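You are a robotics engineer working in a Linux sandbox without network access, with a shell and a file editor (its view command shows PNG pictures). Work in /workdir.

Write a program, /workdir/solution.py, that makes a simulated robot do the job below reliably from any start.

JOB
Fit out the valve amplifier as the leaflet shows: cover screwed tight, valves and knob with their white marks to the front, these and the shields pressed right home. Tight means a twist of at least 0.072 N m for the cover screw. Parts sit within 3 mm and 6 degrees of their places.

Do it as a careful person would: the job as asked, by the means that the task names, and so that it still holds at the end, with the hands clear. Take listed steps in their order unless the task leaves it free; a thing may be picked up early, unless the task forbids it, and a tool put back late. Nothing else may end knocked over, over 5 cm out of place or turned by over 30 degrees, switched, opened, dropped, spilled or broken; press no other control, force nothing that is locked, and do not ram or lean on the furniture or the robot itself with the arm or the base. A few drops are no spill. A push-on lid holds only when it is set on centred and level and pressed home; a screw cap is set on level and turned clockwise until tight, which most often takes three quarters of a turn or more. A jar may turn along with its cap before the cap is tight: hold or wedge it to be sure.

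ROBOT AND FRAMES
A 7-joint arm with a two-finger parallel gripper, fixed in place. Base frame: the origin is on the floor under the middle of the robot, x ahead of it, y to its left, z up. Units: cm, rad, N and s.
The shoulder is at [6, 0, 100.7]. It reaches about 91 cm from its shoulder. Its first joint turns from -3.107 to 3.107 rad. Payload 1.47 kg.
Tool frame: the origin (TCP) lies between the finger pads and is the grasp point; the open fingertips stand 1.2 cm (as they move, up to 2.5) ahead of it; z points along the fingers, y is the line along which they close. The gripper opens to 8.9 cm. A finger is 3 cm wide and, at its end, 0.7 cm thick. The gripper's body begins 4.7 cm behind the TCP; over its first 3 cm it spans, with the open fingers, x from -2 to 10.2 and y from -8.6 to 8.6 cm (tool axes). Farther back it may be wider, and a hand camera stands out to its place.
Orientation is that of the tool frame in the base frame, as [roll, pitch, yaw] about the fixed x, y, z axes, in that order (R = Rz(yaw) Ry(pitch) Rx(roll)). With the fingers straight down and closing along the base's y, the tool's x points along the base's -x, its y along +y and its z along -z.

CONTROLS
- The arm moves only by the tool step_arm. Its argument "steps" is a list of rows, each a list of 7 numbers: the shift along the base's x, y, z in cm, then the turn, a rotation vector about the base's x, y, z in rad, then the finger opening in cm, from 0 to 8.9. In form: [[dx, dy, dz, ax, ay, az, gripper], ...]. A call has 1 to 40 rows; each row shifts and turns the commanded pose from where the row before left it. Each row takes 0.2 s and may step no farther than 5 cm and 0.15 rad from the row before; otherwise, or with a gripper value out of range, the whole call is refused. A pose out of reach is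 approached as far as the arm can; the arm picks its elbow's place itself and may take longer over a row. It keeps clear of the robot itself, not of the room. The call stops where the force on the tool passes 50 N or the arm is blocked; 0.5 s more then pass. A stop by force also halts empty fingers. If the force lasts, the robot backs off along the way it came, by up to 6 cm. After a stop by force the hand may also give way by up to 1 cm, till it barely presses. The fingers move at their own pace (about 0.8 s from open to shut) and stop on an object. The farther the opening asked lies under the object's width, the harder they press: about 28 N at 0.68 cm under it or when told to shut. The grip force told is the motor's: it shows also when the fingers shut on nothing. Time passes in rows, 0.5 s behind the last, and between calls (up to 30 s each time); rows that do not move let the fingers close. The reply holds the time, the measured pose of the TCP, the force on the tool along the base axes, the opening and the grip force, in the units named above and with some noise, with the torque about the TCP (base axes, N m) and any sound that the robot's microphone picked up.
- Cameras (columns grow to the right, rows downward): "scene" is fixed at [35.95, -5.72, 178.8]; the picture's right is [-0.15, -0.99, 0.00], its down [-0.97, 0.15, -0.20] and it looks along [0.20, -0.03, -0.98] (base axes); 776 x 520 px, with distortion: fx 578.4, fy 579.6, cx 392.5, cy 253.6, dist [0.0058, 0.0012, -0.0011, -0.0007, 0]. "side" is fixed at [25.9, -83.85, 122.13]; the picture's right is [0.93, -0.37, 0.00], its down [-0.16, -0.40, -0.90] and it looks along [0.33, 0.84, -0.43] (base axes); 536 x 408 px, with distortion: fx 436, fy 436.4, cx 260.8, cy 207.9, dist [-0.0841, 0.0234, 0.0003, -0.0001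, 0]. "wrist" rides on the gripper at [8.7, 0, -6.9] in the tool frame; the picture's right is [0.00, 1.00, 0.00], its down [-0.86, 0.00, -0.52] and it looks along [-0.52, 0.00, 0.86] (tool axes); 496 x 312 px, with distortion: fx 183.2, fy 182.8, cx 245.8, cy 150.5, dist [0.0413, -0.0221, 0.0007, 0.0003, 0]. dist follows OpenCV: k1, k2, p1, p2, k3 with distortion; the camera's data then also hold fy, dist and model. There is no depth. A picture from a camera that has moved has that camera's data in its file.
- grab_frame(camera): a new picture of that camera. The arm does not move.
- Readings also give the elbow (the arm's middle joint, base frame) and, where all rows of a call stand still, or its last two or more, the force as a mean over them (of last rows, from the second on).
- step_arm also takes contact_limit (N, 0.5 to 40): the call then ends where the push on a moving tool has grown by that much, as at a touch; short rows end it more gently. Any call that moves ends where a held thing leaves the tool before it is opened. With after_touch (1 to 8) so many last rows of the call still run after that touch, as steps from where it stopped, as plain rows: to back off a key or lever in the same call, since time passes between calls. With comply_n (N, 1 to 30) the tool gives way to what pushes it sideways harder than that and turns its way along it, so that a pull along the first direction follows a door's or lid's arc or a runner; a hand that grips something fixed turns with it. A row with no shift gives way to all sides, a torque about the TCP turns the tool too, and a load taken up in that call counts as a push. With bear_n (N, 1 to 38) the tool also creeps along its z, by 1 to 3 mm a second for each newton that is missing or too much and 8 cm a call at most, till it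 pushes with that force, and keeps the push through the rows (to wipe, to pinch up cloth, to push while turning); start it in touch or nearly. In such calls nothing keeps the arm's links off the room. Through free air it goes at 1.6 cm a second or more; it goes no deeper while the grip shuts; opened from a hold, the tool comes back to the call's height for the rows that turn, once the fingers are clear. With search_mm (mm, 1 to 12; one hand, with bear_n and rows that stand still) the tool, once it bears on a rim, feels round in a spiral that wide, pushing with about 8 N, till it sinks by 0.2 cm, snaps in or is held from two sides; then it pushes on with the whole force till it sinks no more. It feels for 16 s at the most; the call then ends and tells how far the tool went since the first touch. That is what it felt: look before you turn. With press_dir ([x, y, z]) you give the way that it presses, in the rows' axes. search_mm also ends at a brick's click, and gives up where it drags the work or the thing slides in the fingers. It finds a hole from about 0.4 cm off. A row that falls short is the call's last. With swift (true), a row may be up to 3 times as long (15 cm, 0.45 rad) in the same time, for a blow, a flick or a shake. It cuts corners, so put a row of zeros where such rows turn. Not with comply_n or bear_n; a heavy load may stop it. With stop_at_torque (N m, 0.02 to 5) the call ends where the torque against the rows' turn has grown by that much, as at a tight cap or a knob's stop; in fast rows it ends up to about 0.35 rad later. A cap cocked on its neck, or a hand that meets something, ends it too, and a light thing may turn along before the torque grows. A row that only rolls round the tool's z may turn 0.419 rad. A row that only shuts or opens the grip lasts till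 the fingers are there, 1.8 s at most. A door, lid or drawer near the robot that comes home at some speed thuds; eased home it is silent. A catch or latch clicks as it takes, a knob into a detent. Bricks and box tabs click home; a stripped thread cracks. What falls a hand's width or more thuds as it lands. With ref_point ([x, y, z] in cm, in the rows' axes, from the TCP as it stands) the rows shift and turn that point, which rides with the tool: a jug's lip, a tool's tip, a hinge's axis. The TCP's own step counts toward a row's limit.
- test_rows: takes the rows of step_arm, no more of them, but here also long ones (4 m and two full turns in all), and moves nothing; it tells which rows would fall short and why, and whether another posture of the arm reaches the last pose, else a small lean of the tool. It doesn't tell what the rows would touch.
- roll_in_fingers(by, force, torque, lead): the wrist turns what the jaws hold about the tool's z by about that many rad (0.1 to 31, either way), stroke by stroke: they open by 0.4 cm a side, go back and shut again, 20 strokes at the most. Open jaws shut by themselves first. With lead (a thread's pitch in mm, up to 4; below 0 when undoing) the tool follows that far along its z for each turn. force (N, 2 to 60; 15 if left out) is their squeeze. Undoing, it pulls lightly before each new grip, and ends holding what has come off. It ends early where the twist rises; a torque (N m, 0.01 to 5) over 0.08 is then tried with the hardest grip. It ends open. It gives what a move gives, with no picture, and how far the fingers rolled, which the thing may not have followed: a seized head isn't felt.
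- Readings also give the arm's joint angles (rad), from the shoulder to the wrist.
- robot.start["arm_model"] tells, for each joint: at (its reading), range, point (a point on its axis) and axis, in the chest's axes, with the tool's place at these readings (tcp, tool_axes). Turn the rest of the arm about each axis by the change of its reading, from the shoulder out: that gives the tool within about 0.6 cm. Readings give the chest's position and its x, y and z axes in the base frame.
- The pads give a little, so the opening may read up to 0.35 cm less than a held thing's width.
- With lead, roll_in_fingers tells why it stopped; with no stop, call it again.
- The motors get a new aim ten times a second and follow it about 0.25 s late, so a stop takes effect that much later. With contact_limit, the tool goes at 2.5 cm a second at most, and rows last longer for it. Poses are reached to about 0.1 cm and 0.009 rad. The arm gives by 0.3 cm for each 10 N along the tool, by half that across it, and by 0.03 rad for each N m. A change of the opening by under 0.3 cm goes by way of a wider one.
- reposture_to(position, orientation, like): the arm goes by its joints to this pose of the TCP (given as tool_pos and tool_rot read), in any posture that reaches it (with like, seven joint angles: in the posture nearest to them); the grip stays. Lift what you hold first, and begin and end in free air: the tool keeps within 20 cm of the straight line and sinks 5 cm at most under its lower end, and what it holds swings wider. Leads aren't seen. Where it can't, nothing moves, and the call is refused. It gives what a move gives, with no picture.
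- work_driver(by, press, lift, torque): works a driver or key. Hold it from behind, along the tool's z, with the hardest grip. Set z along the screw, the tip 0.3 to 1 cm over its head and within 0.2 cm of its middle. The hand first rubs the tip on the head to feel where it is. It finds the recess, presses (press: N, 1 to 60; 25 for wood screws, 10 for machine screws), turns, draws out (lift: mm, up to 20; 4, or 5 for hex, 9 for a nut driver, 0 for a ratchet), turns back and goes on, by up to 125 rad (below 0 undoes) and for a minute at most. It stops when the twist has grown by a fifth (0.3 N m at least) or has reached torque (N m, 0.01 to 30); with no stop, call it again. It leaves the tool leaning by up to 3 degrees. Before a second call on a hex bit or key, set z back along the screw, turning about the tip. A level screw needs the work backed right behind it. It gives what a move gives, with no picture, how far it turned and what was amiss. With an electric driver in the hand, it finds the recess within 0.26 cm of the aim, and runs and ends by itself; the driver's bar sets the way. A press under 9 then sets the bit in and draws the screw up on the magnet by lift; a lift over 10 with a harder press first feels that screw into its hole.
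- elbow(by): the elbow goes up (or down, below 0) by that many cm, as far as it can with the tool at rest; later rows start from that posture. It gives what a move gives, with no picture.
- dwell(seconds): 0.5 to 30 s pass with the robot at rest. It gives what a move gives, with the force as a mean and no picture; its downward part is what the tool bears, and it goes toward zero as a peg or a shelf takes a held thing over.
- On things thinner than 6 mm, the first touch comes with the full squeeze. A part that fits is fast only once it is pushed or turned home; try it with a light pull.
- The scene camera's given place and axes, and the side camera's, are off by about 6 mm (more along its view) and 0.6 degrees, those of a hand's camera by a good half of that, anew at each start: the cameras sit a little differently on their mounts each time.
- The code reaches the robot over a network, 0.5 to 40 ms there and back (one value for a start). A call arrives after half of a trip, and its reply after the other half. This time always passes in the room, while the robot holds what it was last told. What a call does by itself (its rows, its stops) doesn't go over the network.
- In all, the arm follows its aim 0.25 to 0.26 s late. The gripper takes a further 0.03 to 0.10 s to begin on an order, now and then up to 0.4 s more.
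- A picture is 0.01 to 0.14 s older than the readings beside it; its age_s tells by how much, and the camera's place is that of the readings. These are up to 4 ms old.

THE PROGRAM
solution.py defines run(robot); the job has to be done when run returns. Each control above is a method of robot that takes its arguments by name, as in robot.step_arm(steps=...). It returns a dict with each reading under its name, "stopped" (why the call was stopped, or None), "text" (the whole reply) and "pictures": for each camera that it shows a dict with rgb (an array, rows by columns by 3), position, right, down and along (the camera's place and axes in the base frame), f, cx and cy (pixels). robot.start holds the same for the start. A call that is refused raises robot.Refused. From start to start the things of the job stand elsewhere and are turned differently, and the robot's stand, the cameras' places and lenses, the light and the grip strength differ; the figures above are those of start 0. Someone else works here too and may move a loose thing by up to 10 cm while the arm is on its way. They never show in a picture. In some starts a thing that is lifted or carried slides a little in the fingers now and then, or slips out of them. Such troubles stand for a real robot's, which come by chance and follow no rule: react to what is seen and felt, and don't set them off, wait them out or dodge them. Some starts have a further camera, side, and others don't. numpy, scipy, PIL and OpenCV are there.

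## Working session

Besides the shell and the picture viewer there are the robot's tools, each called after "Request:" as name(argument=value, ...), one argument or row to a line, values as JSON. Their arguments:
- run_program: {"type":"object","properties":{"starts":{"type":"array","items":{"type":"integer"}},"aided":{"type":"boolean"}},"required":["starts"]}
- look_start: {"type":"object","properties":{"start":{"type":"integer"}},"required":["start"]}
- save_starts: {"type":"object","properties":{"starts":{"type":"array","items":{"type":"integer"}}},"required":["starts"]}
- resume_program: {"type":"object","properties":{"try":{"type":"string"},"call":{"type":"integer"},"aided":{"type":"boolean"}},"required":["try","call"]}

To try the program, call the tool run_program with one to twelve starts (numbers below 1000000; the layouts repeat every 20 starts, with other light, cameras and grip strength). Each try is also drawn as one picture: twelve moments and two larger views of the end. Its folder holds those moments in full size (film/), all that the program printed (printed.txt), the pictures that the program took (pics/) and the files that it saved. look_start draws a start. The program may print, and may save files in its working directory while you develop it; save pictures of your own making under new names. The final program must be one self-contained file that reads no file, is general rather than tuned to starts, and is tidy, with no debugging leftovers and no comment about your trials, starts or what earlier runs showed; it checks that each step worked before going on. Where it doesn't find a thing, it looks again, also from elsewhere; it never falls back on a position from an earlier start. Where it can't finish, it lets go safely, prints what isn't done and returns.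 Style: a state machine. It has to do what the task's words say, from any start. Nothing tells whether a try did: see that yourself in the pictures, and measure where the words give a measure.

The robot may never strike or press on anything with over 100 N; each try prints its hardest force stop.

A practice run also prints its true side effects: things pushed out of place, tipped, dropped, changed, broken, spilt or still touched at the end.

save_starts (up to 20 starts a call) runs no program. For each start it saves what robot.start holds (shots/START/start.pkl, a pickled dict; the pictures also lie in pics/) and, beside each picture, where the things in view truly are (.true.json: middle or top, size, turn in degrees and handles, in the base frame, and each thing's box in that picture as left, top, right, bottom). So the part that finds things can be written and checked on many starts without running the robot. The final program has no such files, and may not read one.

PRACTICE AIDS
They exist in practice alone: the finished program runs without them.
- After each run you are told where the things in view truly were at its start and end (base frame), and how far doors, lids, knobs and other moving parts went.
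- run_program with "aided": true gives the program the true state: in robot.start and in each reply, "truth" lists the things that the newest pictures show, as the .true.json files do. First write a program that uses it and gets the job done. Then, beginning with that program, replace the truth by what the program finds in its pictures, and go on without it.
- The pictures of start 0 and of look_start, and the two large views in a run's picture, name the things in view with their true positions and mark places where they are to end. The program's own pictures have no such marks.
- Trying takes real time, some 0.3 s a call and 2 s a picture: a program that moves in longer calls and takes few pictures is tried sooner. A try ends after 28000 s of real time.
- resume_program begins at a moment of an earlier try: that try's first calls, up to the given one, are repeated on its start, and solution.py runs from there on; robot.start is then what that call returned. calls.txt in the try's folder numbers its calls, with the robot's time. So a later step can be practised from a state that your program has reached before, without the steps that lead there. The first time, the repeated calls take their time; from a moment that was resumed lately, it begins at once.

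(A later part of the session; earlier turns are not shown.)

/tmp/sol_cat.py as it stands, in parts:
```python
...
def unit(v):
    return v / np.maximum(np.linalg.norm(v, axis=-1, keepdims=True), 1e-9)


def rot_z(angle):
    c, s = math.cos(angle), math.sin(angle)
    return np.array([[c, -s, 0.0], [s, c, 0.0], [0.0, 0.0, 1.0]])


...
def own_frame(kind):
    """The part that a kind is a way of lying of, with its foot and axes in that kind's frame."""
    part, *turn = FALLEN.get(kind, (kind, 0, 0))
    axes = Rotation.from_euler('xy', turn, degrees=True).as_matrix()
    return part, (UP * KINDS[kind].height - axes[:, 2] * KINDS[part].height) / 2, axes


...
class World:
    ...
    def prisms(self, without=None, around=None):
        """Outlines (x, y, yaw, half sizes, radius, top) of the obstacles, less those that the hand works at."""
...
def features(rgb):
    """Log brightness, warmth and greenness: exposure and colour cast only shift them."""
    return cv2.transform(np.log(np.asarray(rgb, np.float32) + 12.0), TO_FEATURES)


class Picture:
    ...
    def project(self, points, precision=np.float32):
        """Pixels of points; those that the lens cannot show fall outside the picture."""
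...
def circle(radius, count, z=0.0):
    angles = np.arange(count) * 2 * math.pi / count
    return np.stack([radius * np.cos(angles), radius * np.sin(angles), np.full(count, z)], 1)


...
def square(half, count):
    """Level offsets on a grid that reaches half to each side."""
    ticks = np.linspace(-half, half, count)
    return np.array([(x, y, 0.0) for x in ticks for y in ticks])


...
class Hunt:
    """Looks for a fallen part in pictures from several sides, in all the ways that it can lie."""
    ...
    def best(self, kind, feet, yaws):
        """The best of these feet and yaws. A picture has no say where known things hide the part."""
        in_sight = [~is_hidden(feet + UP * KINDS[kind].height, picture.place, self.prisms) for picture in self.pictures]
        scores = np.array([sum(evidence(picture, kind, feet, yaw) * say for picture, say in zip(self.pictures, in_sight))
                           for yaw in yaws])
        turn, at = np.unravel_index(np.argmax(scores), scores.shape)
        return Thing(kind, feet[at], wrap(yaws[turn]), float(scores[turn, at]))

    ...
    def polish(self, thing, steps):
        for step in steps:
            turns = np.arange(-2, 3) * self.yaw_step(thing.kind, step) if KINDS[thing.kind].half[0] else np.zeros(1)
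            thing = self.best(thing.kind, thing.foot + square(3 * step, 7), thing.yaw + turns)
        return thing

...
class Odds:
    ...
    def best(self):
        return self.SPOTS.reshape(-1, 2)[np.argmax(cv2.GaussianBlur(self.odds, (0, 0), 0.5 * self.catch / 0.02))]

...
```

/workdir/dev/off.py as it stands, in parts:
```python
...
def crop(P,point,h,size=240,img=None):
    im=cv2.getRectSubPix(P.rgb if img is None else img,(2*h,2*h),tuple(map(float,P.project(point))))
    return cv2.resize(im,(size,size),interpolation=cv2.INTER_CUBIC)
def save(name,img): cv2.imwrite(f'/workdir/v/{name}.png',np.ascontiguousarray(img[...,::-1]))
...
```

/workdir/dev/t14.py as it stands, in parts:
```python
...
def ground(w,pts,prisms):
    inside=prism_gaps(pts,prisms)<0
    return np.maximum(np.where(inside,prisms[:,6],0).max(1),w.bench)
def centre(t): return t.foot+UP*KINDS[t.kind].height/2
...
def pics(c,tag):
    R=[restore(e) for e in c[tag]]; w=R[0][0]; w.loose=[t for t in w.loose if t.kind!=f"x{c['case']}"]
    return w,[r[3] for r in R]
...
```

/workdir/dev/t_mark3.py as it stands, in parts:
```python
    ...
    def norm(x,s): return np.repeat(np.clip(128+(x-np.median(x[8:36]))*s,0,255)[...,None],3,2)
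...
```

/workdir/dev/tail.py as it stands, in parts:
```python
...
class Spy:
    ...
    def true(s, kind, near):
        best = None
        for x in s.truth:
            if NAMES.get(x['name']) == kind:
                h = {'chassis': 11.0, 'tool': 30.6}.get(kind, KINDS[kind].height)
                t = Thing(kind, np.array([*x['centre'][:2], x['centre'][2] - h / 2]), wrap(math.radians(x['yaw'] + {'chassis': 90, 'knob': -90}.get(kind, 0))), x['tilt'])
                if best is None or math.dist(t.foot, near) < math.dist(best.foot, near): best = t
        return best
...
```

```bash
cd /workdir; cat dev/off.py; echo ------; cat dev/t14.py; echo ------; cat dev/t16.py; echo -----; cat dev/x12.py; echo ----; cat dev/tail.py; echo ---; cat dev/mk.sh dev/mx.sh dev/rs.py
```

```text
# offline helpers: all sources in this namespace, logs as pictures
import pickle, sys, glob, os
os.environ['OMP_NUM_THREADS']='1'
_src=''.join(open(p).read() for p in sorted(glob.glob('/workdir/src/[a-z]_*.py'))); open('/tmp/sol_cat.py','w').write(_src)
exec(compile(_src,'/tmp/sol_cat.py','exec'))
np.set_printoptions(precision=2, suppress=True, linewidth=200)
NAMES = {'amplifier chassis': 'chassis', 'transformer cover': 'cover', 'cover screw': 'screw', 'volume knob': 'knob', 'rectifier valve': 'rectifier', 'driver valve': 'driver', 'power valve': 'power', 'valve shield': 'shield', 'valve rack': 'rack', 'cover screw block': 'block', 'blue screwdriver block': 'stand', 'electric cross screwdriver': 'tool'}
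def log(run): return pickle.load(open(f'/workdir/runs/{run}/log.pkl','rb'))
class FakeArm(Arm):
    def __init__(s,e): s.note(e['reply']); s.opening=s.gap
class FakeRobot:
    def __init__(s,e): s.e=e
    def grab_frame(s,camera): return {'pictures':{camera:s.e['pic']}}
def restore(e):
    w=World(); w.chassis=e['chassis'] and Thing(**e['chassis']); w.loose=[Thing(**t) for t in e['loose'] if t['kind'] in KINDS]; w.visited=e.get('visited',[]); w.emptied=set(e['emptied']); w.fitted=[p for p in PLACES if p.name in e['fitted']]
    arm=FakeArm(e); eyes=Eyes(FakeRobot(e),arm,w); eyes.mount=e['mount']; eyes.corrections=e['corr']
    return w,arm,eyes,(eyes.hand() if e['cam']=='wrist' else eyes.fixed(e['cam']))
def trues(e,kind):
    out=[]
    for x in e['truth']:
        if NAMES.get(x['name'])==kind:
            h={'chassis':11.0,'tool':30.6}.get(kind,KINDS[kind].height)
            out.append(Thing(kind,np.array([*x['centre'][:2],x['centre'][2]-h/2]),wrap(math.radians(x['yaw']+{'chassis':90,'knob':-90}.get(kind,0))),x['tilt']))
    return out
def true_near(e,kind,at): return min(trues(e,kind),key=lambda t:math.dist(t.foot,at),default=None)
def crop(P,point,h,size=240,img=None):
    im=cv2.getRectSubPix(P.rgb if img is None else img,(2*h,2*h),tuple(map(float,P.project(point))))
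    return cv2.resize(im,(size,size),interpolation=cv2.INTER_CUBIC)
def save(name,img): cv2.imwrite(f'/workdir/v/{name}.png',np.ascontiguousarray(img[...,::-1]))
def world_of(e):
    w=World(); w.chassis=Thing(**e['chassis']); w.loose=[Thing(**t) for t in e['loose']]; w.visited=list(e['visited']); w.emptied=set(e['emptied']); w.fitted=[p for p in PLACES if p.name in e['fitted']]
    return w
------
exec(open('dev/off.py').read())
import time
for i in range(6): KINDS[f'x{i}']=Kind((0,0),1.0,1.0)
cases=pickle.load(open('dev/cases.pkl','rb'))
def kinds_of(part): return [part]+[k for k in FALLEN if FALLEN[k][0]==part]
def ground(w,pts,prisms):
    inside=prism_gaps(pts,prisms)<0
    return np.maximum(np.where(inside,prisms[:,6],0).max(1),w.bench)
def centre(t): return t.foot+UP*KINDS[t.kind].height/2
def draw(P,t,im,c,h,size,col):
    own=np.array(Outline(t.kind,(P.place-t.foot)@rot_z(t.yaw)).strokes)[:,1]
    for p in P.project(t.foot+own@rot_z(t.yaw).T): cv2.circle(im,tuple(np.round((p-P.project(c)+h)*size/2/h).astype(int)),1,col,-1)
def pics(c,tag):
    R=[restore(e) for e in c[tag]]; w=R[0][0]; w.loose=[t for t in w.loose if t.kind!=f"x{c['case']}"]
    return w,[r[3] for r in R]
if __name__=='__main__':
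  for c in cases:
    if c['kind'] not in sys.argv[1:] or not c['near']: continue
    t0=time.time(); w,Ps=pics(c,'far'); prisms=w.prisms(); H=Hunt(Ps,prisms); true=np.array(c['true']['centre'])
    step={'cover':0.5,'shield':0.4}.get(c['kind'],0.25); G=[]
    for tile in c['lost']+square(10.5,4):
        feet=tile+square(3.5-step/2,round(7/step)); feet[:,2]=ground(w,feet,prisms)
        G+=[H.comb(k,feet,step) for k in kinds_of(c['kind'])]
    t1=time.time(); G.sort(key=lambda t:-t.score)
    G=[max((H.polish(replace(g,yaw=g.yaw+f),(step/2,step/5)) for f in (0,math.pi)),key=lambda t:t.score) for g in G[:10]]; G.sort(key=lambda t:-t.score)
    good=[i for i,g in enumerate(G) if math.dist(centre(g),true)<0.8]; bad=[g for g in G if math.dist(centre(g),true)>1.5]
    print(c['run'],c['case'],'tilt',c['true']['tilt'],'off',(true-c['lost']).round(0),'rank',good[:1],(G[good[0]].kind,round(G[good[0]].score,1)) if good else '','false',bad and (bad[0].kind,round(bad[0].score,1),(centre(bad[0])-true).round(0)),f'{t1-t0:.1f}+{time.time()-t1:.1f}s',flush=True)
------
__name__='x'; exec(open('dev/t14.py').read())
edge_evidence=evidence
OPT=dict(k=1.2,sat=0.08,ring=0.9,sur=1.0,bright=0.0)
for a in sys.argv[2:]: k,v=a.split('='); OPT[k]=float(v)
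def specks(P,dist):
    if not hasattr(P,'specks'):
        sm=cv2.GaussianBlur(P.rgb,(0,0),0.6); res=features(sm)-features(cv2.medianBlur(sm,2*round(OPT['k']*183/dist)+1))
        odd=np.linalg.norm(res*np.float32([1,0.7,0.4]),axis=2); odd=odd**2/(odd**2+OPT['sat']**2); b=np.maximum(res[...,0],0); b=b/(b+0.15)
        P.specks=np.dstack([odd,b])
    return P.specks
def evidence(P,kind,feet,yaw):
    _,foot,axes=own_frame(kind); R=rot_z(yaw); foot=R@foot; axis=R@axes[:,2]; mid=feet.mean(0)
    sight=unit(mid+foot+axis-P.place); side=unit(np.cross(sight,axis)); up=np.cross(side,sight); L=axis@up
    head=foot+1.8*axis; ring=circle(1.0,10)[:,:2]@[up,side]
    shank=foot+np.outer([0.2,0.5,0.8,1.1],axis)
    heads=np.r_[[head],head+0.25*ring[::2]]
    sur=np.r_[head+OPT['ring']*ring[[0,1,2,3,7,8,9]],shank[[0,2]]+(OPT['ring']-0.2)*side,shank[[0,2]]-(OPT['ring']-0.2)*side,foot-(OPT['ring']-0.3)*up+np.outer([-0.4,0,0.4],side)]
    pts=feet[:,None]+np.r_[heads,shank,sur]; px=P.project(pts); v=cv2.remap(specks(P,P.dist_),px,None,cv2.INTER_LINEAR); ok=cv2.remap(P.free,px,None,cv2.INTER_NEAREST).all(1)
    h,s,o=v[:,:6,0].mean(1),v[:,6:10,0].mean(1),v[:,10:,0].mean(1)
    return ok*(0.5*h+0.5*s-OPT['sur']*o+OPT['bright']*(v[:,:6,1].mean(1)-v[:,10:,1].mean(1))-0.1)*10
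if True:
  ranks=[]
  for c in cases:
    if c['kind']!='screw' or not c['near']: continue
    t0=time.time(); w,Ps=pics(c,'far'); prisms=w.prisms(); H=Hunt(Ps,prisms); true=np.array(c['true']['centre'])
    for P in Ps: P.dist_=np.linalg.norm(P.place-c['lost'])
    step=0.25; G=[]
    for tile in c['lost']+square(7,3):
        feet=tile+square(3.5-step/2,round(7/step)); feet[:,2]=ground(w,feet,prisms)
        for part in np.array_split(feet,2):
            G+=[H.best('screw',part,[0.0]),H.best('lying screw',part,np.arange(0,6.28,0.3))]
    t1=time.time(); G.sort(key=lambda t:-t.score)
    G=[H.polish(g,(step/2,step/5)) for g in G[:12]]; G.sort(key=lambda t:-t.score)
    D=[]
    for g in G:
        if all(math.dist(centre(g),centre(d))>1.2 for d in D): D.append(g)
    G=D
    good=[i for i,g in enumerate(G) if math.dist(centre(g),true)<0.8]; bad=[g for g in G if math.dist(centre(g),true)>1.5]
    ranks.append(good[0] if good else 9)
    if sys.argv[1]=='v': print(c['run'],c['case'],'tilt',c['true']['tilt'],'rank',good[:1],(G[good[0]].kind,round(G[good[0]].score,1),(centre(G[good[0]])-true).round(1)) if good else '','false',bad and (bad[0].kind,round(bad[0].score,1),((centre(bad[0])-w.chassis.foot)@rot_z(w.chassis.yaw)).round(1)),f'{t1-t0:.1f}+{time.time()-t1:.1f}s',flush=True)
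  print(sys.argv[2:],ranks)
-----
# drop parts on purpose (often tilted) and photograph them from three sides, far and near
def experiment(spy, job):
    arm = job.arm; rng = np.random.default_rng(int(abs(spy.start['pictures']['scene']['position'][0] * 1000)))
    s = State.SURVEY
    while s is not State.NEXT: s = getattr(job, s.name.lower())()
    seen = []
    def views(spot, height, tag, case):
        out = []
        for side in job.kin.azimuth(spot) + math.pi + np.array([-2.1, 0.0, 2.1]):
            spy.state = tag
            if job.go_to_see(spot, height, side, 0.6):
                job.eyes.hand(); spy.log[-1]['case'] = case; out += truths(spy, kind)
        return out
    for case, step in enumerate([s for s in job.steps if s[0] == 'fit' and s[1].kind in ('cover', 'screw', 'knob', 'shield')]):
        job.steps = [step]; kind = step[1].kind
        try:
            job.locate(); job.approach(); job.grasp()
            job.yaw, _ = job.planner.choose_yaw(job.hold, job.place)
            sp = np.r_[hand_spheres(arm.gap), job.hold.spheres()]
            path = job.planner.route(arm.pose, arm.joints[6], job.over(job.place.clear + 2.0), sp, kind)
            k = min(int(rng.integers(2, 10 if kind == 'cover' else 18)), len(path) - 2)
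            rows = arm.rows_through(path)
            if kind in ('cover', 'knob') and rng.random() < 0.8 or kind == 'shield' and rng.random() < 0.4:
                arm.step(rows[:k]); job.rise_to(arm.position[2] + 2.5)
                axis = arm.axes[:, 0] * rng.choice([-1, 1]) if rng.random() < 0.6 else arm.axes[:, 1] * np.sign(arm.axes[:, 1] @ np.cross(arm.axes[:, 2], arm.axes[:, 0]))
                arm.step([np.r_[0, 0, 0.3, axis * 0.1]] * int(rng.integers(5, 9)))
                arm.fingers(8.9); job.holding = False
                job.rise_to(job.world.bench + 22); p = arm.pose; p[4] = 0; arm.line(p, pace=2)
            else:
                steps = [[*map(float, r), float(arm.opening if i < k else KINDS[kind].width + 0.8)] for i, r in enumerate(rows[:k + 5])]
                arm.note(spy.step_arm(steps=steps)); job.holding = False
            arm.opening = 8.9
            lost = arm.position.copy(); lost[2] = job.world.bench
            job.rise_to(job.world.bench + 20)
            n = len(spy.log); T = views(lost, 27.0, 'far', case)
            T = [x for x in T if all(math.dist(x['centre'][:2], p[:2]) > 0.9 for p in seen + [t.foot for t in job.world.of_kind(kind)])]
            x = min(T, key=lambda x: math.dist(x['centre'][:2], lost[:2]), default=None)
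            print(kind, k, lost, x and (x['centre'], x['yaw'], x['tilt']))
            if x and x['centre'][2] > 72:
                c = np.array(x['centre']); seen.append(c)
                h = {'cover': 5.0, 'shield': 4.0}.get(kind, 1.0); KINDS[f'x{case}'] = Kind((0, 0), {'cover': 5.0, 'shield': 3.0}.get(kind, 1.2), h)
                job.world.loose.append(Thing(f'x{case}', c.copy()))
                views(c, 17.0, 'near', case)
            for e in spy.log[n:]: e['fallen'] = x; e['lost'] = lost; e['kind'] = kind
        except (Trouble, spy.Refused) as t:
            print(kind, 'trouble', t); job.holding = False; arm.opening = 8.9; job.rise_to(job.world.bench + 20)
----


# ---- development wrapper
import pickle, time, traceback
np.set_printoptions(precision=2, suppress=True, linewidth=220)
NAMES = {'amplifier chassis': 'chassis', 'transformer cover': 'cover', 'cover screw': 'screw', 'volume knob': 'knob', 'rectifier valve': 'rectifier', 'driver valve': 'driver', 'power valve': 'power', 'valve shield': 'shield', 'valve rack': 'rack', 'cover screw block': 'block', 'blue screwdriver block': 'stand', 'electric cross screwdriver': 'tool'}
PLAIN = ('t', 'tool_pos', 'tool_rot', 'force', 'mean force', 'moment', 'finger_gap', 'gripper_force', 'joint angles', 'elbow', 'chest position', 'chest axes', "joints allow a turn about the tool's z of")
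class Spy:
    def __init__(s, robot):
        s.r, s.start, s.Refused, s.log, s.job, s.state, s.truth, s.n = robot, robot.start, robot.Refused, [], None, '', [], 0
    def __getattr__(s, name):
        def call(**kw):
            d = getattr(s.r, name)(**kw); s.n += 1; j = s.job
            if name == 'grab_frame':
                s.truth = d.get('truth', [])
                s.log.append(dict(n=s.n, state=s.state, step=(j.action, j.place.name) if j.steps else None, nsteps=len(j.steps), cam=kw['camera'], pic=d['pictures'][kw['camera']], truth=s.truth,
                                  reply={k: v for k, v in j.arm.reply.items() if k not in ('pictures', 'truth', 'arm_model')}, mount=j.eyes.mount.copy(), holding=j.holding, yaw=j.yaw, opening=j.arm.opening, snapped=j.arm.snapped,
                                  hold=j.hold and vars(j.hold).copy(), part=j.part and vars(j.part).copy(), chassis=j.world.chassis and vars(j.world.chassis).copy(), bias=j.bias and [vars(b).copy() for b in j.bias], visited=list(j.world.visited),
                                  loose=[vars(t).copy() for t in j.world.loose], emptied=set(j.world.emptied), fitted=[p.name for p in j.world.fitted], corr=dict(j.eyes.corrections)))
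            else:
                extra = [l for l in d['text'].split('\n') if l.split(':')[0] not in PLAIN and 'so far' not in l]
                feel = s.state in ('feel_in', 'press_in', 'press_top', 'drive', 'put_back', 'set_down', 'turn_knob') and j.steps and ('contact_limit' in kw or 'bear_n' in kw or 'mean force' in d and len(kw['steps']) == 3)
                if feel:
                    print(f"      #{s.n} foot", np.array(d['tool_pos']) + Rotation.from_euler('xyz', d['tool_rot']).apply(j.hold.foot) - j.site, 'bear' if 'bear_n' in kw else 'line' if 'contact_limit' in kw else 'nudge', d.get('mean force', d['force']), f"Mz={d['moment'][2]} gap={d['finger_gap']}", [e[:40] for e in extra] or '')
                elif extra or VERBOSE:
                    print(f"      #{s.n} {name} { {k: v for k, v in kw.items() if k not in ('steps', 'press_dir', 'like', 'position', 'orientation')} } t={d['t']} p={d['tool_pos']} F={d.get('mean force', d['force'])} gap={d['finger_gap']} gf={d['gripper_force']}", [e[:90] for e in extra])
            return d
        return call
    def true(s, kind, near):
        best = None
        for x in s.truth:
            if NAMES.get(x['name']) == kind:
                h = {'chassis': 11.0, 'tool': 30.6}.get(kind, KINDS[kind].height)
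                t = Thing(kind, np.array([*x['centre'][:2], x['centre'][2] - h / 2]), wrap(math.radians(x['yaw'] + {'chassis': 90, 'knob': -90}.get(kind, 0))), x['tilt'])
                if best is None or math.dist(t.foot, near) < math.dist(best.foot, near): best = t
        return best
    def cmp(s, tag, t):
        g = s.true(t.kind, t.foot)
        e = wrap(t.yaw - g.yaw) if g else 0
        if t.kind in ('cover', 'block', 'stand'): e = wrap(2 * e) / 2
        if t.kind == 'tool': e = wrap(4 * e) / 4
        if t.kind in ('screw', 'shield'): e = 0
        print(f'   {tag} {t.kind} {t.foot} s={t.score:.2f}', f'err {t.foot - g.foot} yaw {math.degrees(e):.1f} tilt {g.score}' if g else 'no truth')
class DevJob(Job):
    pass
def traced(name):
    def state(self):
        spy = self.robot; spy.state = name; t0 = time.process_time()
        if name != 'next': print(f"#{spy.n} t={self.arm.reply['t']} {name} {self.place.name if self.steps else ''}")
        place = self.place if self.steps else None
        out = getattr(Job, name)(self)
        if name == 'calibrate': print('   mount', np.round(self.eyes.mount, 3).tolist()); spy.cmp('', self.world.chassis)
        if name in ('survey', 'calibrate', 'sweep'): print('   ', [(t.kind, np.round(t.foot[:2], 1).tolist(), round(t.score, 2)) for t in self.world.loose])
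        if name in ('locate', 'approach'): spy.cmp('', self.part)
        if name in ('locate', 'grasp', 'carry'): print(f'   hold {self.hold.foot} lean {math.degrees(self.hold.lean):.1f} spin {math.degrees(self.hold.spin):.1f}')
        if name == 'carry':
            A = self.arm.axes @ self.hold.axes(); h = {'tool': 30.6}.get(self.hold.kind, KINDS[self.hold.kind].height) / 2
            spy.cmp('in hand', Thing(self.hold.kind, self.arm.at(self.hold.foot) + h * (A[:, 2] - UP), math.atan2(A[1, 0], A[0, 0])))
            spy.cmp('fit', self.eyes.fit_chassis(self.picture, self.world.chassis))
        if name == 'check':
            if PEEK and spy.log[-1]['state'] != 'check': self.eyes.hand()
            if spy.log[-1]['state'] == 'check': spy.cmp('RESULT', self.world.at_home(place))
            if place.kind == 'screw': spy.cmp('RESULT', self.world.at_home(PLACES[0]))
        return out
    return state
for _s in State:
    if _s is not State.DONE: setattr(DevJob, _s.name.lower(), traced(_s.name.lower()))
VERBOSE = False; ONLY = None; RESUME = None; FIRST = 'NEXT'; PEEK = True; experiment = None
def make_job(robot):
    spy = Spy(robot)
    if not RESUME:
        spy.job = job = DevJob(spy); return spy, job
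    import base64, zlib
    st, e = pickle.loads(zlib.decompress(base64.b64decode(RESUME)))
    spy.start = st; spy.job = job = DevJob(spy); spy.n = e['n']
    job.arm.note(robot.start if 'tool_pos' in robot.start else robot.dwell(seconds=0.5)); job.arm.opening = e['opening']; job.arm.snapped = e['snapped']
    w = job.world; w.chassis = Thing(**e['chassis']); w.loose = [Thing(**t) for t in e['loose']]; w.emptied = e['emptied']; w.visited = e['visited']
    w.fitted = [p for p in PLACES if p.name in e['fitted']]; job.eyes.mount = e['mount']; job.eyes.corrections = e['corr']; job.calibrated = True
    job.holding = e['holding']; job.hold = e['hold'] and Hold(**e['hold']); job.part = e['part'] and Thing(**e['part']); job.yaw = e.get('yaw', 0.0)
    job.bias = e['bias'] and [Hold(**b) for b in e['bias']]
    job.steps = job.steps[[(a, p.name) for a, p in job.steps].index(e['step']):]
    return spy, job
def run(robot):
    import sys
    out = sys.stdout; sys.stdout = open('trace.txt', 'w')
    spy, job = make_job(robot)
    job.steps = [s for s in job.steps if ONLY is None or s[1].kind in ONLY]
    try:
        if experiment: experiment(spy, job)
        else: job.run(State[FIRST]) if RESUME else job.run()
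    except Exception: traceback.print_exc(file=sys.stdout)
    sys.stdout.close(); sys.stdout = out
    lines = open('trace.txt').read().splitlines()
    for l in [l for l in lines if l and l[0] not in ' #'][-(40 if experiment else 6):]: print(l[:200 if experiment else 120])
    pickle.dump(dict(log=spy.log, start={k: v for k, v in spy.start.items()}), open('log.pkl', 'wb'))
---
#!/bin/bash
# mk.sh final | mk.sh "TIGHTEN=False; ..."
cd /workdir
if [ "$1" = final ]; then cat src/[a-z]_*.py > solution.py
else (cat src/[a-z]_*.py dev/tail.py; echo "$1") > solution.py; fi
python3 -m py_compile solution.py && wc -l solution.py
#!/bin/bash
# mx.sh "opts" experiment.py
cd /workdir; (cat src/[a-z]_*.py dev/tail.py; echo "$1"; cat dev/xlib.py $2) > solution.py; python3 -m py_compile solution.py && wc -l solution.py
# rs.py RUN CALL "opts" [experiment.py] : dev build that resumes with the job's state as it was at that picture
import sys, pickle, base64, glob, zlib
run, call, opts = sys.argv[1], int(sys.argv[2]), sys.argv[3]
D = pickle.load(open(f'/workdir/runs/{run}/log.pkl', 'rb'))
e = max((e for e in D['log'] if e['n'] <= call), key=lambda e: e['n'])
e = {k: v for k, v in e.items() if k not in ('pic', 'truth', 'reply')}
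st = dict(D['start']); st.pop('truth', None); st['pictures'] = {c: {k: v for k, v in p.items() if k != 'rgb'} for c, p in st['pictures'].items()}
print(e['n'], e['state'], e['step'])
src = ''.join(open(p).read() for p in sorted(glob.glob('/workdir/src/[a-z]_*.py'))) + open('/workdir/dev/tail.py').read()
src += f"RESUME = {base64.b64encode(zlib.compress(pickle.dumps((st, e))))!r}\n{opts}\n"
if len(sys.argv) > 4: src += open('/workdir/dev/xlib.py').read() + open(sys.argv[4]).read()
compile(src, 'solution.py', 'exec'); open('/workdir/solution.py', 'w').write(src)
```

```bash
cd /workdir; ls runs | tail -30 | tr '\n' ' '; echo; for s in 212 216 218; do ls runs/041_start$s/pics | grep scene.png | tr '\n' ' '; echo; cat runs/041_start$s/printed.txt | head -20; done
```

```text
039_start150 039_start151 040_start160 040_start162 040_start163 040_start165 040_start167 040_start169 041_start201 041_start204 041_start212 041_start213 041_start214 041_start215 041_start216 041_start217 041_start218 041_start219 041_start220 041_start222 042_start170 042_start171 042_start172 042_start173 042_start174 042_start175 042_start176 042_start177 042_start178 042_start179 
000_scene.png 003_scene.png 169_scene.png 203_scene.png 258_scene.png 
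carry: the arm was stopped on its way: stopped in row 26: the held thing left the tool; the commanded pose is now the measured one
recover: the knob is not in the fingers
locate: no knob is found
locate: no knob is found
locate: no knob is found
locate: no knob is found
approach: the knob no longer stands as it did
locate: no knob is found
Not done: fit the knob, fit the rectifier, fit the right driver valve, fit the left driver valve, fit the right shield, fit the left shield, fit the right power valve, fit the left power valve
000_scene.png 003_scene.png 047_scene.png 086_scene.png 
grasp: the cover is not in the fingers
carry: the arm was stopped on its way: stopped in row 11: the held thing left the tool; the commanded pose is now the measured one
recover: the cover is not in the fingers
locate: no cover is found
locate: no cover is found
locate: no cover is found
locate: no cover is found
locate: no cover is found
Not done: fit the cover, fit the right screw, fit the left screw, tighten the right screw, tighten the left screw, put back the screwdriver, fit the knob, fit the rectifier, fit the right driver valve, fit the left driver valve, fit the right shield, fit the left shield, fit the right power valve, fit the left power valve
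000_scene.png 003_scene.png 062_scene.png 093_scene.png 101_scene.png 109_scene.png 
carry: the arm was stopped on its way: stopped in row 20: the held thing left the tool; the commanded pose is now the measured one
recover: the screw is not in the fingers
locate: no screw is found
locate: no screw is found
locate: no screw is found
locate: no screw is found
locate: no screw is found
locate: no screw is found
locate: no screw is found
locate: no screw is found
Not done: fit the left screw, tighten the right screw, tighten the left screw, put back the screwdriver, fit the knob, fit the rectifier, fit the right driver valve, fit the left driver valve, fit the right shield, fit the left shield, fit the right power valve, fit the left power valve
```

```bash
cd /workdir; cat > dev/t17.py <<'E'
exec(open('dev/off.py').read())
def im(s,n): return cv2.imread(f'runs/041_start{s}/pics/{n:03d}_scene.png')[...,::-1]
rows=[]
for s,a,b in ((218,3,101),(212,3,203)):
    A,B=im(s,a),im(s,b)
    fa,fb=(features(cv2.GaussianBlur(x.astype(np.float32),(0,0),0.8)) for x in (A,B))
    d=fb-fa; print(np.median(d,axis=(0,1)), 1.48*np.median(np.abs(d-np.median(d,axis=(0,1))),axis=(0,1))*100)
    d=np.linalg.norm(d-np.median(d,axis=(0,1)),axis=2)
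    rows.append(np.hstack([B,np.dstack([np.clip(d*600,0,255).astype(np.uint8)]*3)]))
save('diff',np.vstack(rows))
E
python3 dev/t17.py
```

```text
[0. 0. 0.] [1.12 0.64 0.9 ]
[0.02 0.   0.  ] [1.72 0.8  1.15]
```

View /workdir/v/diff.png

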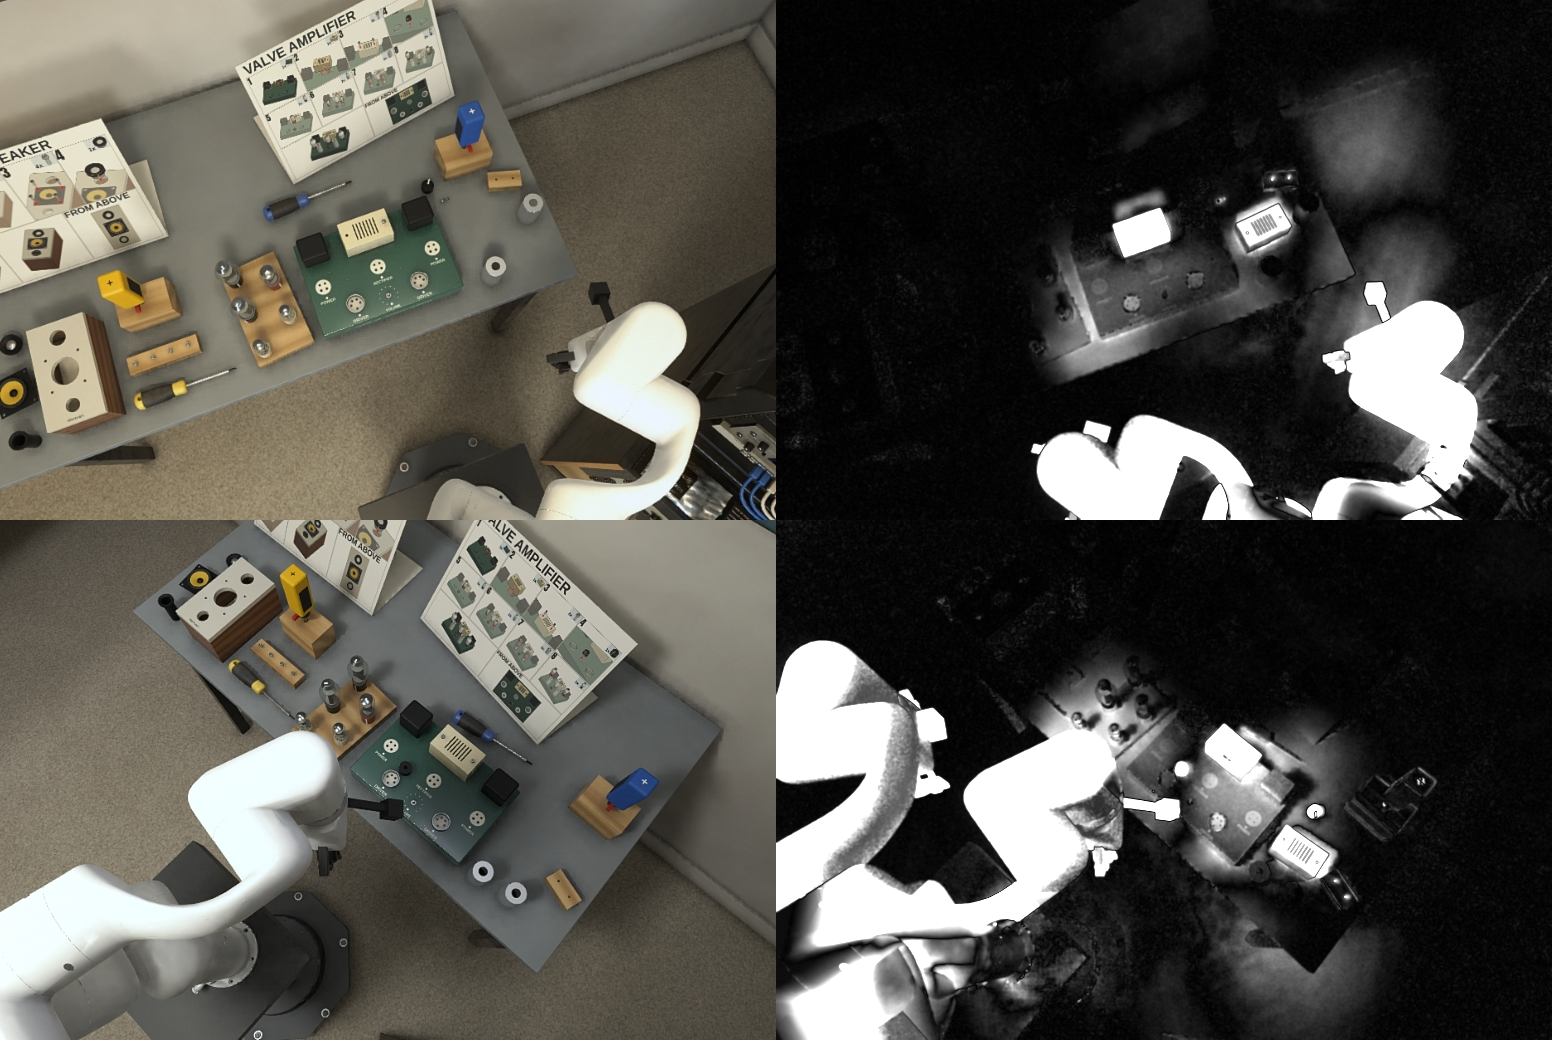

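```bash
cd /workdir; cat > dev/t18.py <<'E'
__name__='x'; exec(open('dev/t14.py').read())
rows=[]
for c in cases:
    if c['kind'] not in sys.argv[1:] or not c['near']: continue
    w,Ps=pics(c,'near'); true=np.array(c['true']['centre']); h={'cover':60,'shield':50,'knob':24,'screw':16}[c['kind']]
    ims=[crop(P,true,h,130) for P in Ps]+[np.zeros((130,130,3),np.uint8)]*(3-len(Ps))
    cv2.putText(ims[0],f"{c['run'][-3:]}.{c['case']} t{c['true']['tilt']}",(2,12),0,0.4,(255,255,0)); rows.append(np.hstack(ims))
while len(rows)%4: rows.append(0*rows[0])
save('near',np.vstack([np.hstack(rows[i:i+4]) for i in range(0,len(rows),4)]))
E
python3 dev/t18.py knob screw
```

```text
(no output)
```

View /workdir/v/near.png

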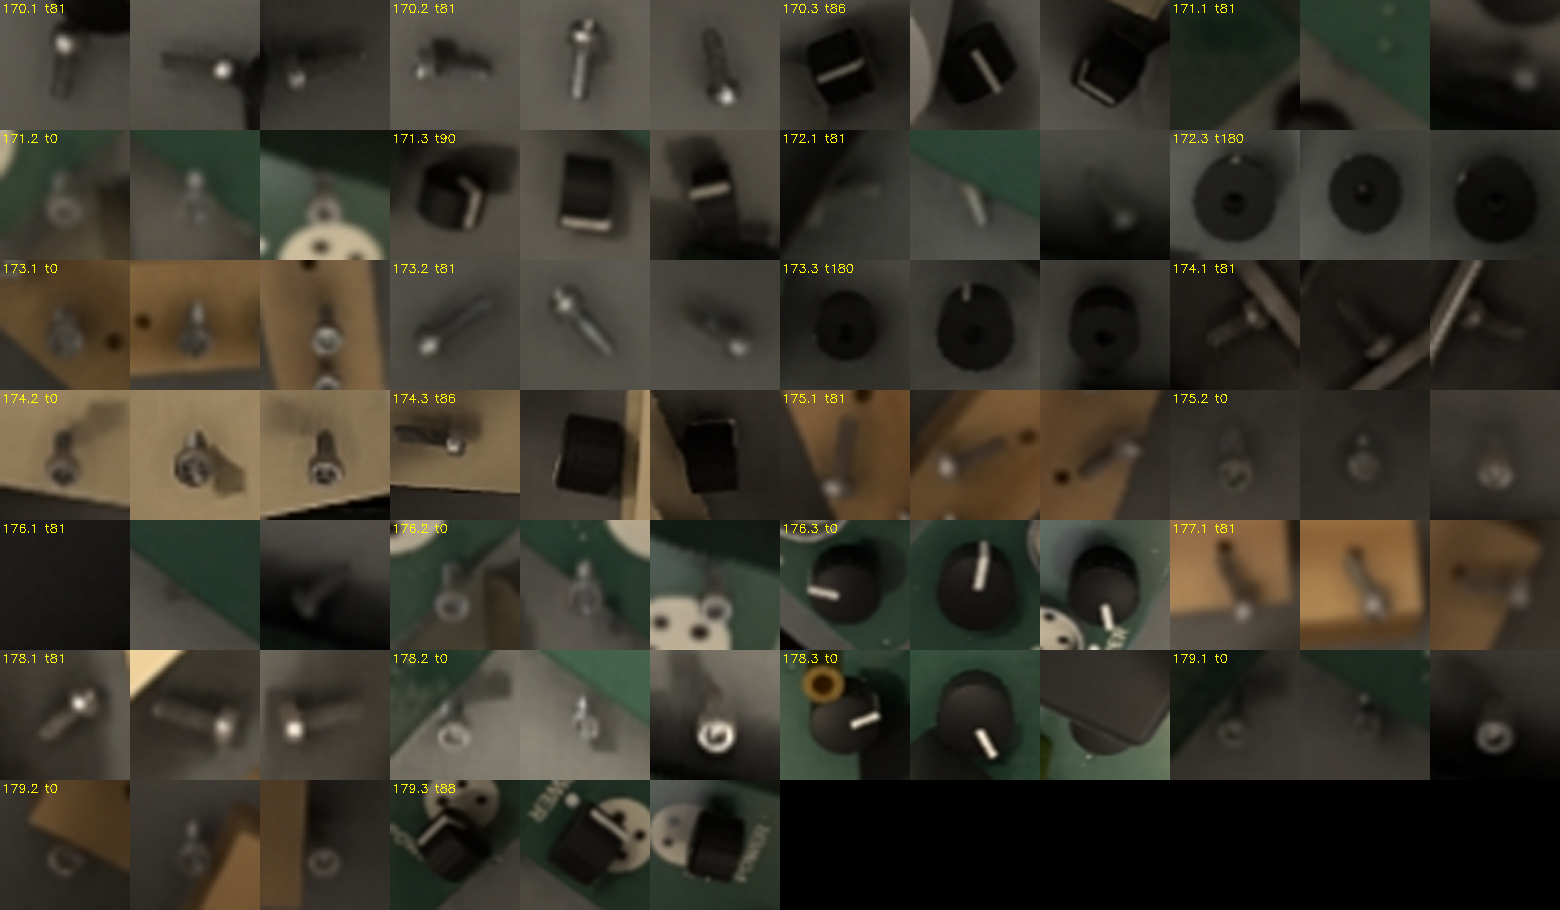

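```bash
cd /workdir; cat > dev/t19.py <<'E'
__name__='x'; exec(open('dev/t14.py').read())
edge_evidence=evidence
OPT=dict(k=1.2,sat=0.1,ring=0.85,sur=1.0,bright=0.5,edge=0.0,speck=1.0,reach=1.2)
for a in sys.argv[2:]: k,v=a.split('='); OPT[k]=float(v)
def specks(P,dist):
    if not hasattr(P,'specks'):
        sm=cv2.GaussianBlur(P.rgb,(0,0),0.6); res=features(sm)-features(cv2.medianBlur(sm,2*round(OPT['k']*183/dist)+1))
        odd=np.linalg.norm(res*np.float32([1,0.7,0.4]),axis=2); odd=odd**2/(odd**2+OPT['sat']**2); b=np.maximum(res[...,0],0); b=b/(b+0.3)
        P.specks=np.dstack([odd,b])
    return P.specks
def evidence(P,kind,feet,yaw):
    _,foot,axes=own_frame(kind); R=rot_z(yaw); foot=R@foot; axis=R@axes[:,2]; mid=feet.mean(0)
    sight=unit(mid+foot+axis-P.place); side=unit(np.cross(sight,axis)); up=np.cross(side,sight)
    head=foot+1.8*axis; ring=circle(1.0,10)[:,:2]@[up,side]
    shank=foot+np.outer([0.2,0.5,0.8,1.1],axis)
    heads=np.r_[[head],head+0.25*ring[::2]]
    sur=np.r_[head+OPT['ring']*ring[[0,1,2,3,7,8,9]],shank[[0,2]]+(OPT['ring']-0.3)*side,shank[[0,2]]-(OPT['ring']-0.3)*side,foot-(OPT['ring']-0.3)*up+np.outer([-0.4,0,0.4],side)]
    pts=feet[:,None]+np.r_[heads,shank,sur]; px=P.project(pts); v=cv2.remap(specks(P,P.dist_),px,None,cv2.INTER_LINEAR); ok=cv2.remap(P.free,px,None,cv2.INTER_NEAREST).all(1)
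    h,s,o=v[:,:6,0].mean(1),v[:,6:10,0].mean(1),v[:,10:,0].mean(1)
    return OPT['speck']*ok*(0.5*h+0.5*s-OPT['sur']*o+OPT['bright']*(v[:,:6,1].mean(1)-v[:,10:,1].mean(1)))*10+(OPT['edge']*edge_evidence(P,kind,feet,yaw) if OPT['edge'] else 0)
rows=[]; out=[]
def local(H,w,prisms,at):
    feet=at+square(OPT['reach'],round(OPT['reach']/0.075)+1); feet[:,2]=ground(w,feet,prisms)
    G=[H.best('screw',feet,[0.0]),H.best('lying screw',feet,np.arange(0,6.28,0.2))]
    return sorted((H.polish(g,(0.06,0.03)) for g in G),key=lambda t:-t.score)
for c in cases:
    if c['kind']!='screw' or not c['near']: continue
    w,Ps=pics(c,'near'); prisms=w.prisms(); H=Hunt(Ps,prisms); true=np.array(c['true']['centre'])
    for P in Ps: P.dist_=np.linalg.norm(P.place-true)
    G=local(H,w,prisms,true+(0.3,-0.2,0)); g=G[0]
    F=[local(H,w,prisms,true+o)[0].score for o in ((4,0,0),(-4,0,0),(0,4,0),(0,-4,0))] if sys.argv[1]=='v' else []
    ok=(g.kind=='screw')==(c['true']['tilt']<10); out.append(round(math.dist(centre(g)[:2],true[:2]),2) if ok else 9)
    if sys.argv[1]=='v': print(c['run'],c['case'],'tilt',c['true']['tilt'],g.kind,round(g.score,1),'other',round(G[1].score,1),(centre(g)-true).round(2),'false',np.round(F,1))
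    ims=[crop(P,true,16,130) for P in Ps]+[np.zeros((130,130,3),np.uint8)]*(3-len(Ps))
    ims=[np.clip(i*(110/max(np.median(i),25)),0,255).astype(np.uint8) for i in ims]
    _,foot,axes=own_frame(g.kind); R=rot_z(g.yaw)
    for P,im in zip(Ps,ims):
        for z,col in ((0,(255,0,0)),(1.8,(0,255,0))):
            cv2.circle(im,tuple(np.round((P.project(g.foot+R@(foot+z*axes[:,2]))-P.project(true)+16)*130/32).astype(int)),2,col,-1)
    cv2.putText(ims[0],f"{c['run'][-3:]}.{c['case']} t{c['true']['tilt']} {g.kind[:1]}",(2,12),0,0.4,(255,255,0)); rows.append(np.hstack(ims))
while len(rows)%4: rows.append(0*rows[0])
save('near',np.vstack([np.hstack(rows[i:i+4]) for i in range(0,len(rows),4)])); print(sys.argv[2:],out)
E
python3 dev/t19.py q speck=0 edge=1; python3 dev/t19.py q edge=0.5; python3 dev/t19.py v
```

```text
['speck=0', 'edge=1'] [0.07, 0.3, 1.38, 9, 0.13, 9, 0.35, 1.66, 9, 0.08, 0.04, 1.25, 9, 0.39, 0.06, 9, 9, 9]
['edge=0.5'] [0.07, 0.14, 1.37, 0.17, 0.13, 9, 0.06, 1.83, 1.82, 0.08, 0.07, 0.36, 0.21, 0.22, 0.05, 9, 9, 9]
170 1 tilt 81 lying screw 21.8 other 14.1 [ 0.   -0.02 -0.06] false [20.2  2.5  1.2  3. ]
170 2 tilt 81 lying screw 23.2 other 11.3 [ 0.12  0.07 -0.06] false [9.4 7.2 1.3 4.7]
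171 1 tilt 81 lying screw 10.8 other 10.4 [-0.18 -1.31  0.04] false [ 9.   8.   5.5 19.9]
171 2 tilt 0 screw 18.6 other 13.4 [-0.09  0.22  0.02] false [10.4 13.8 20.4 14.1]
172 1 tilt 81 lying screw 10.6 other 9.1 [-0.12  0.04  0.03] false [ 3.7  4.6 10.6 15. ]
173 1 tilt 0 lying screw 15.5 other 12.2 [-0.33 -0.86 -0.55] false [13.8 12.1 14.5 15. ]
173 2 tilt 81 lying screw 20.9 other 9.7 [ 0.   -0.02  0.15] false [1.  1.3 3.  1. ]
174 1 tilt 81 lying screw 16.9 other 10.7 [0.75 0.1  0.07] false [15.7 11.8 10.7 21.7]
174 2 tilt 0 screw 4.5 other 3.7 [ 0.78 -1.64 -5.55] false [10.  13.5 12.   7.5]
175 1 tilt 81 lying screw 17.2 other 10.5 [0.6  0.97 0.02] false [13.9 12.4 14.1 12.9]
175 2 tilt 0 screw 16.4 other 13.1 [ 0.12 -0.2   0.  ] false [1.7 5.9 9.9 1.7]
176 1 tilt 81 lying screw 7.8 other 6.2 [ 0.18 -0.2   0.11] false [ 6.3 11.9 12.1  2.4]
176 2 tilt 0 screw 16.8 other 15.5 [-0.09  0.19  0.09] false [12.2 20.4 24.3 16.5]
177 1 tilt 81 lying screw 18.2 other 13.2 [ 0.03  0.01 -0.05] false [16.9  4.1 19.7 10.2]
178 1 tilt 81 lying screw 18.4 other 9.6 [ 0.   -0.2   0.03] false [10.3 16.3 12.1 15. ]
178 2 tilt 0 lying screw 15.9 other 14.1 [ 1.35 -0.41 -0.67] false [ 7.1  6.1 25.8  2.5]
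179 1 tilt 0 lying screw 16.0 other 12.9 [ 0.42  0.01 -0.69] false [ 8.9  6.5 24.   0.7]
179 2 tilt 0 lying screw 15.3 other 9.5 [-0.03 -0.08 -0.69] false [13.7  0.8  2.6 14.8]
[] [0.02, 0.14, 1.32, 0.24, 0.13, 9, 0.02, 0.76, 1.82, 1.14, 0.23, 0.27, 0.21, 0.03, 0.2, 9, 9, 9]
```

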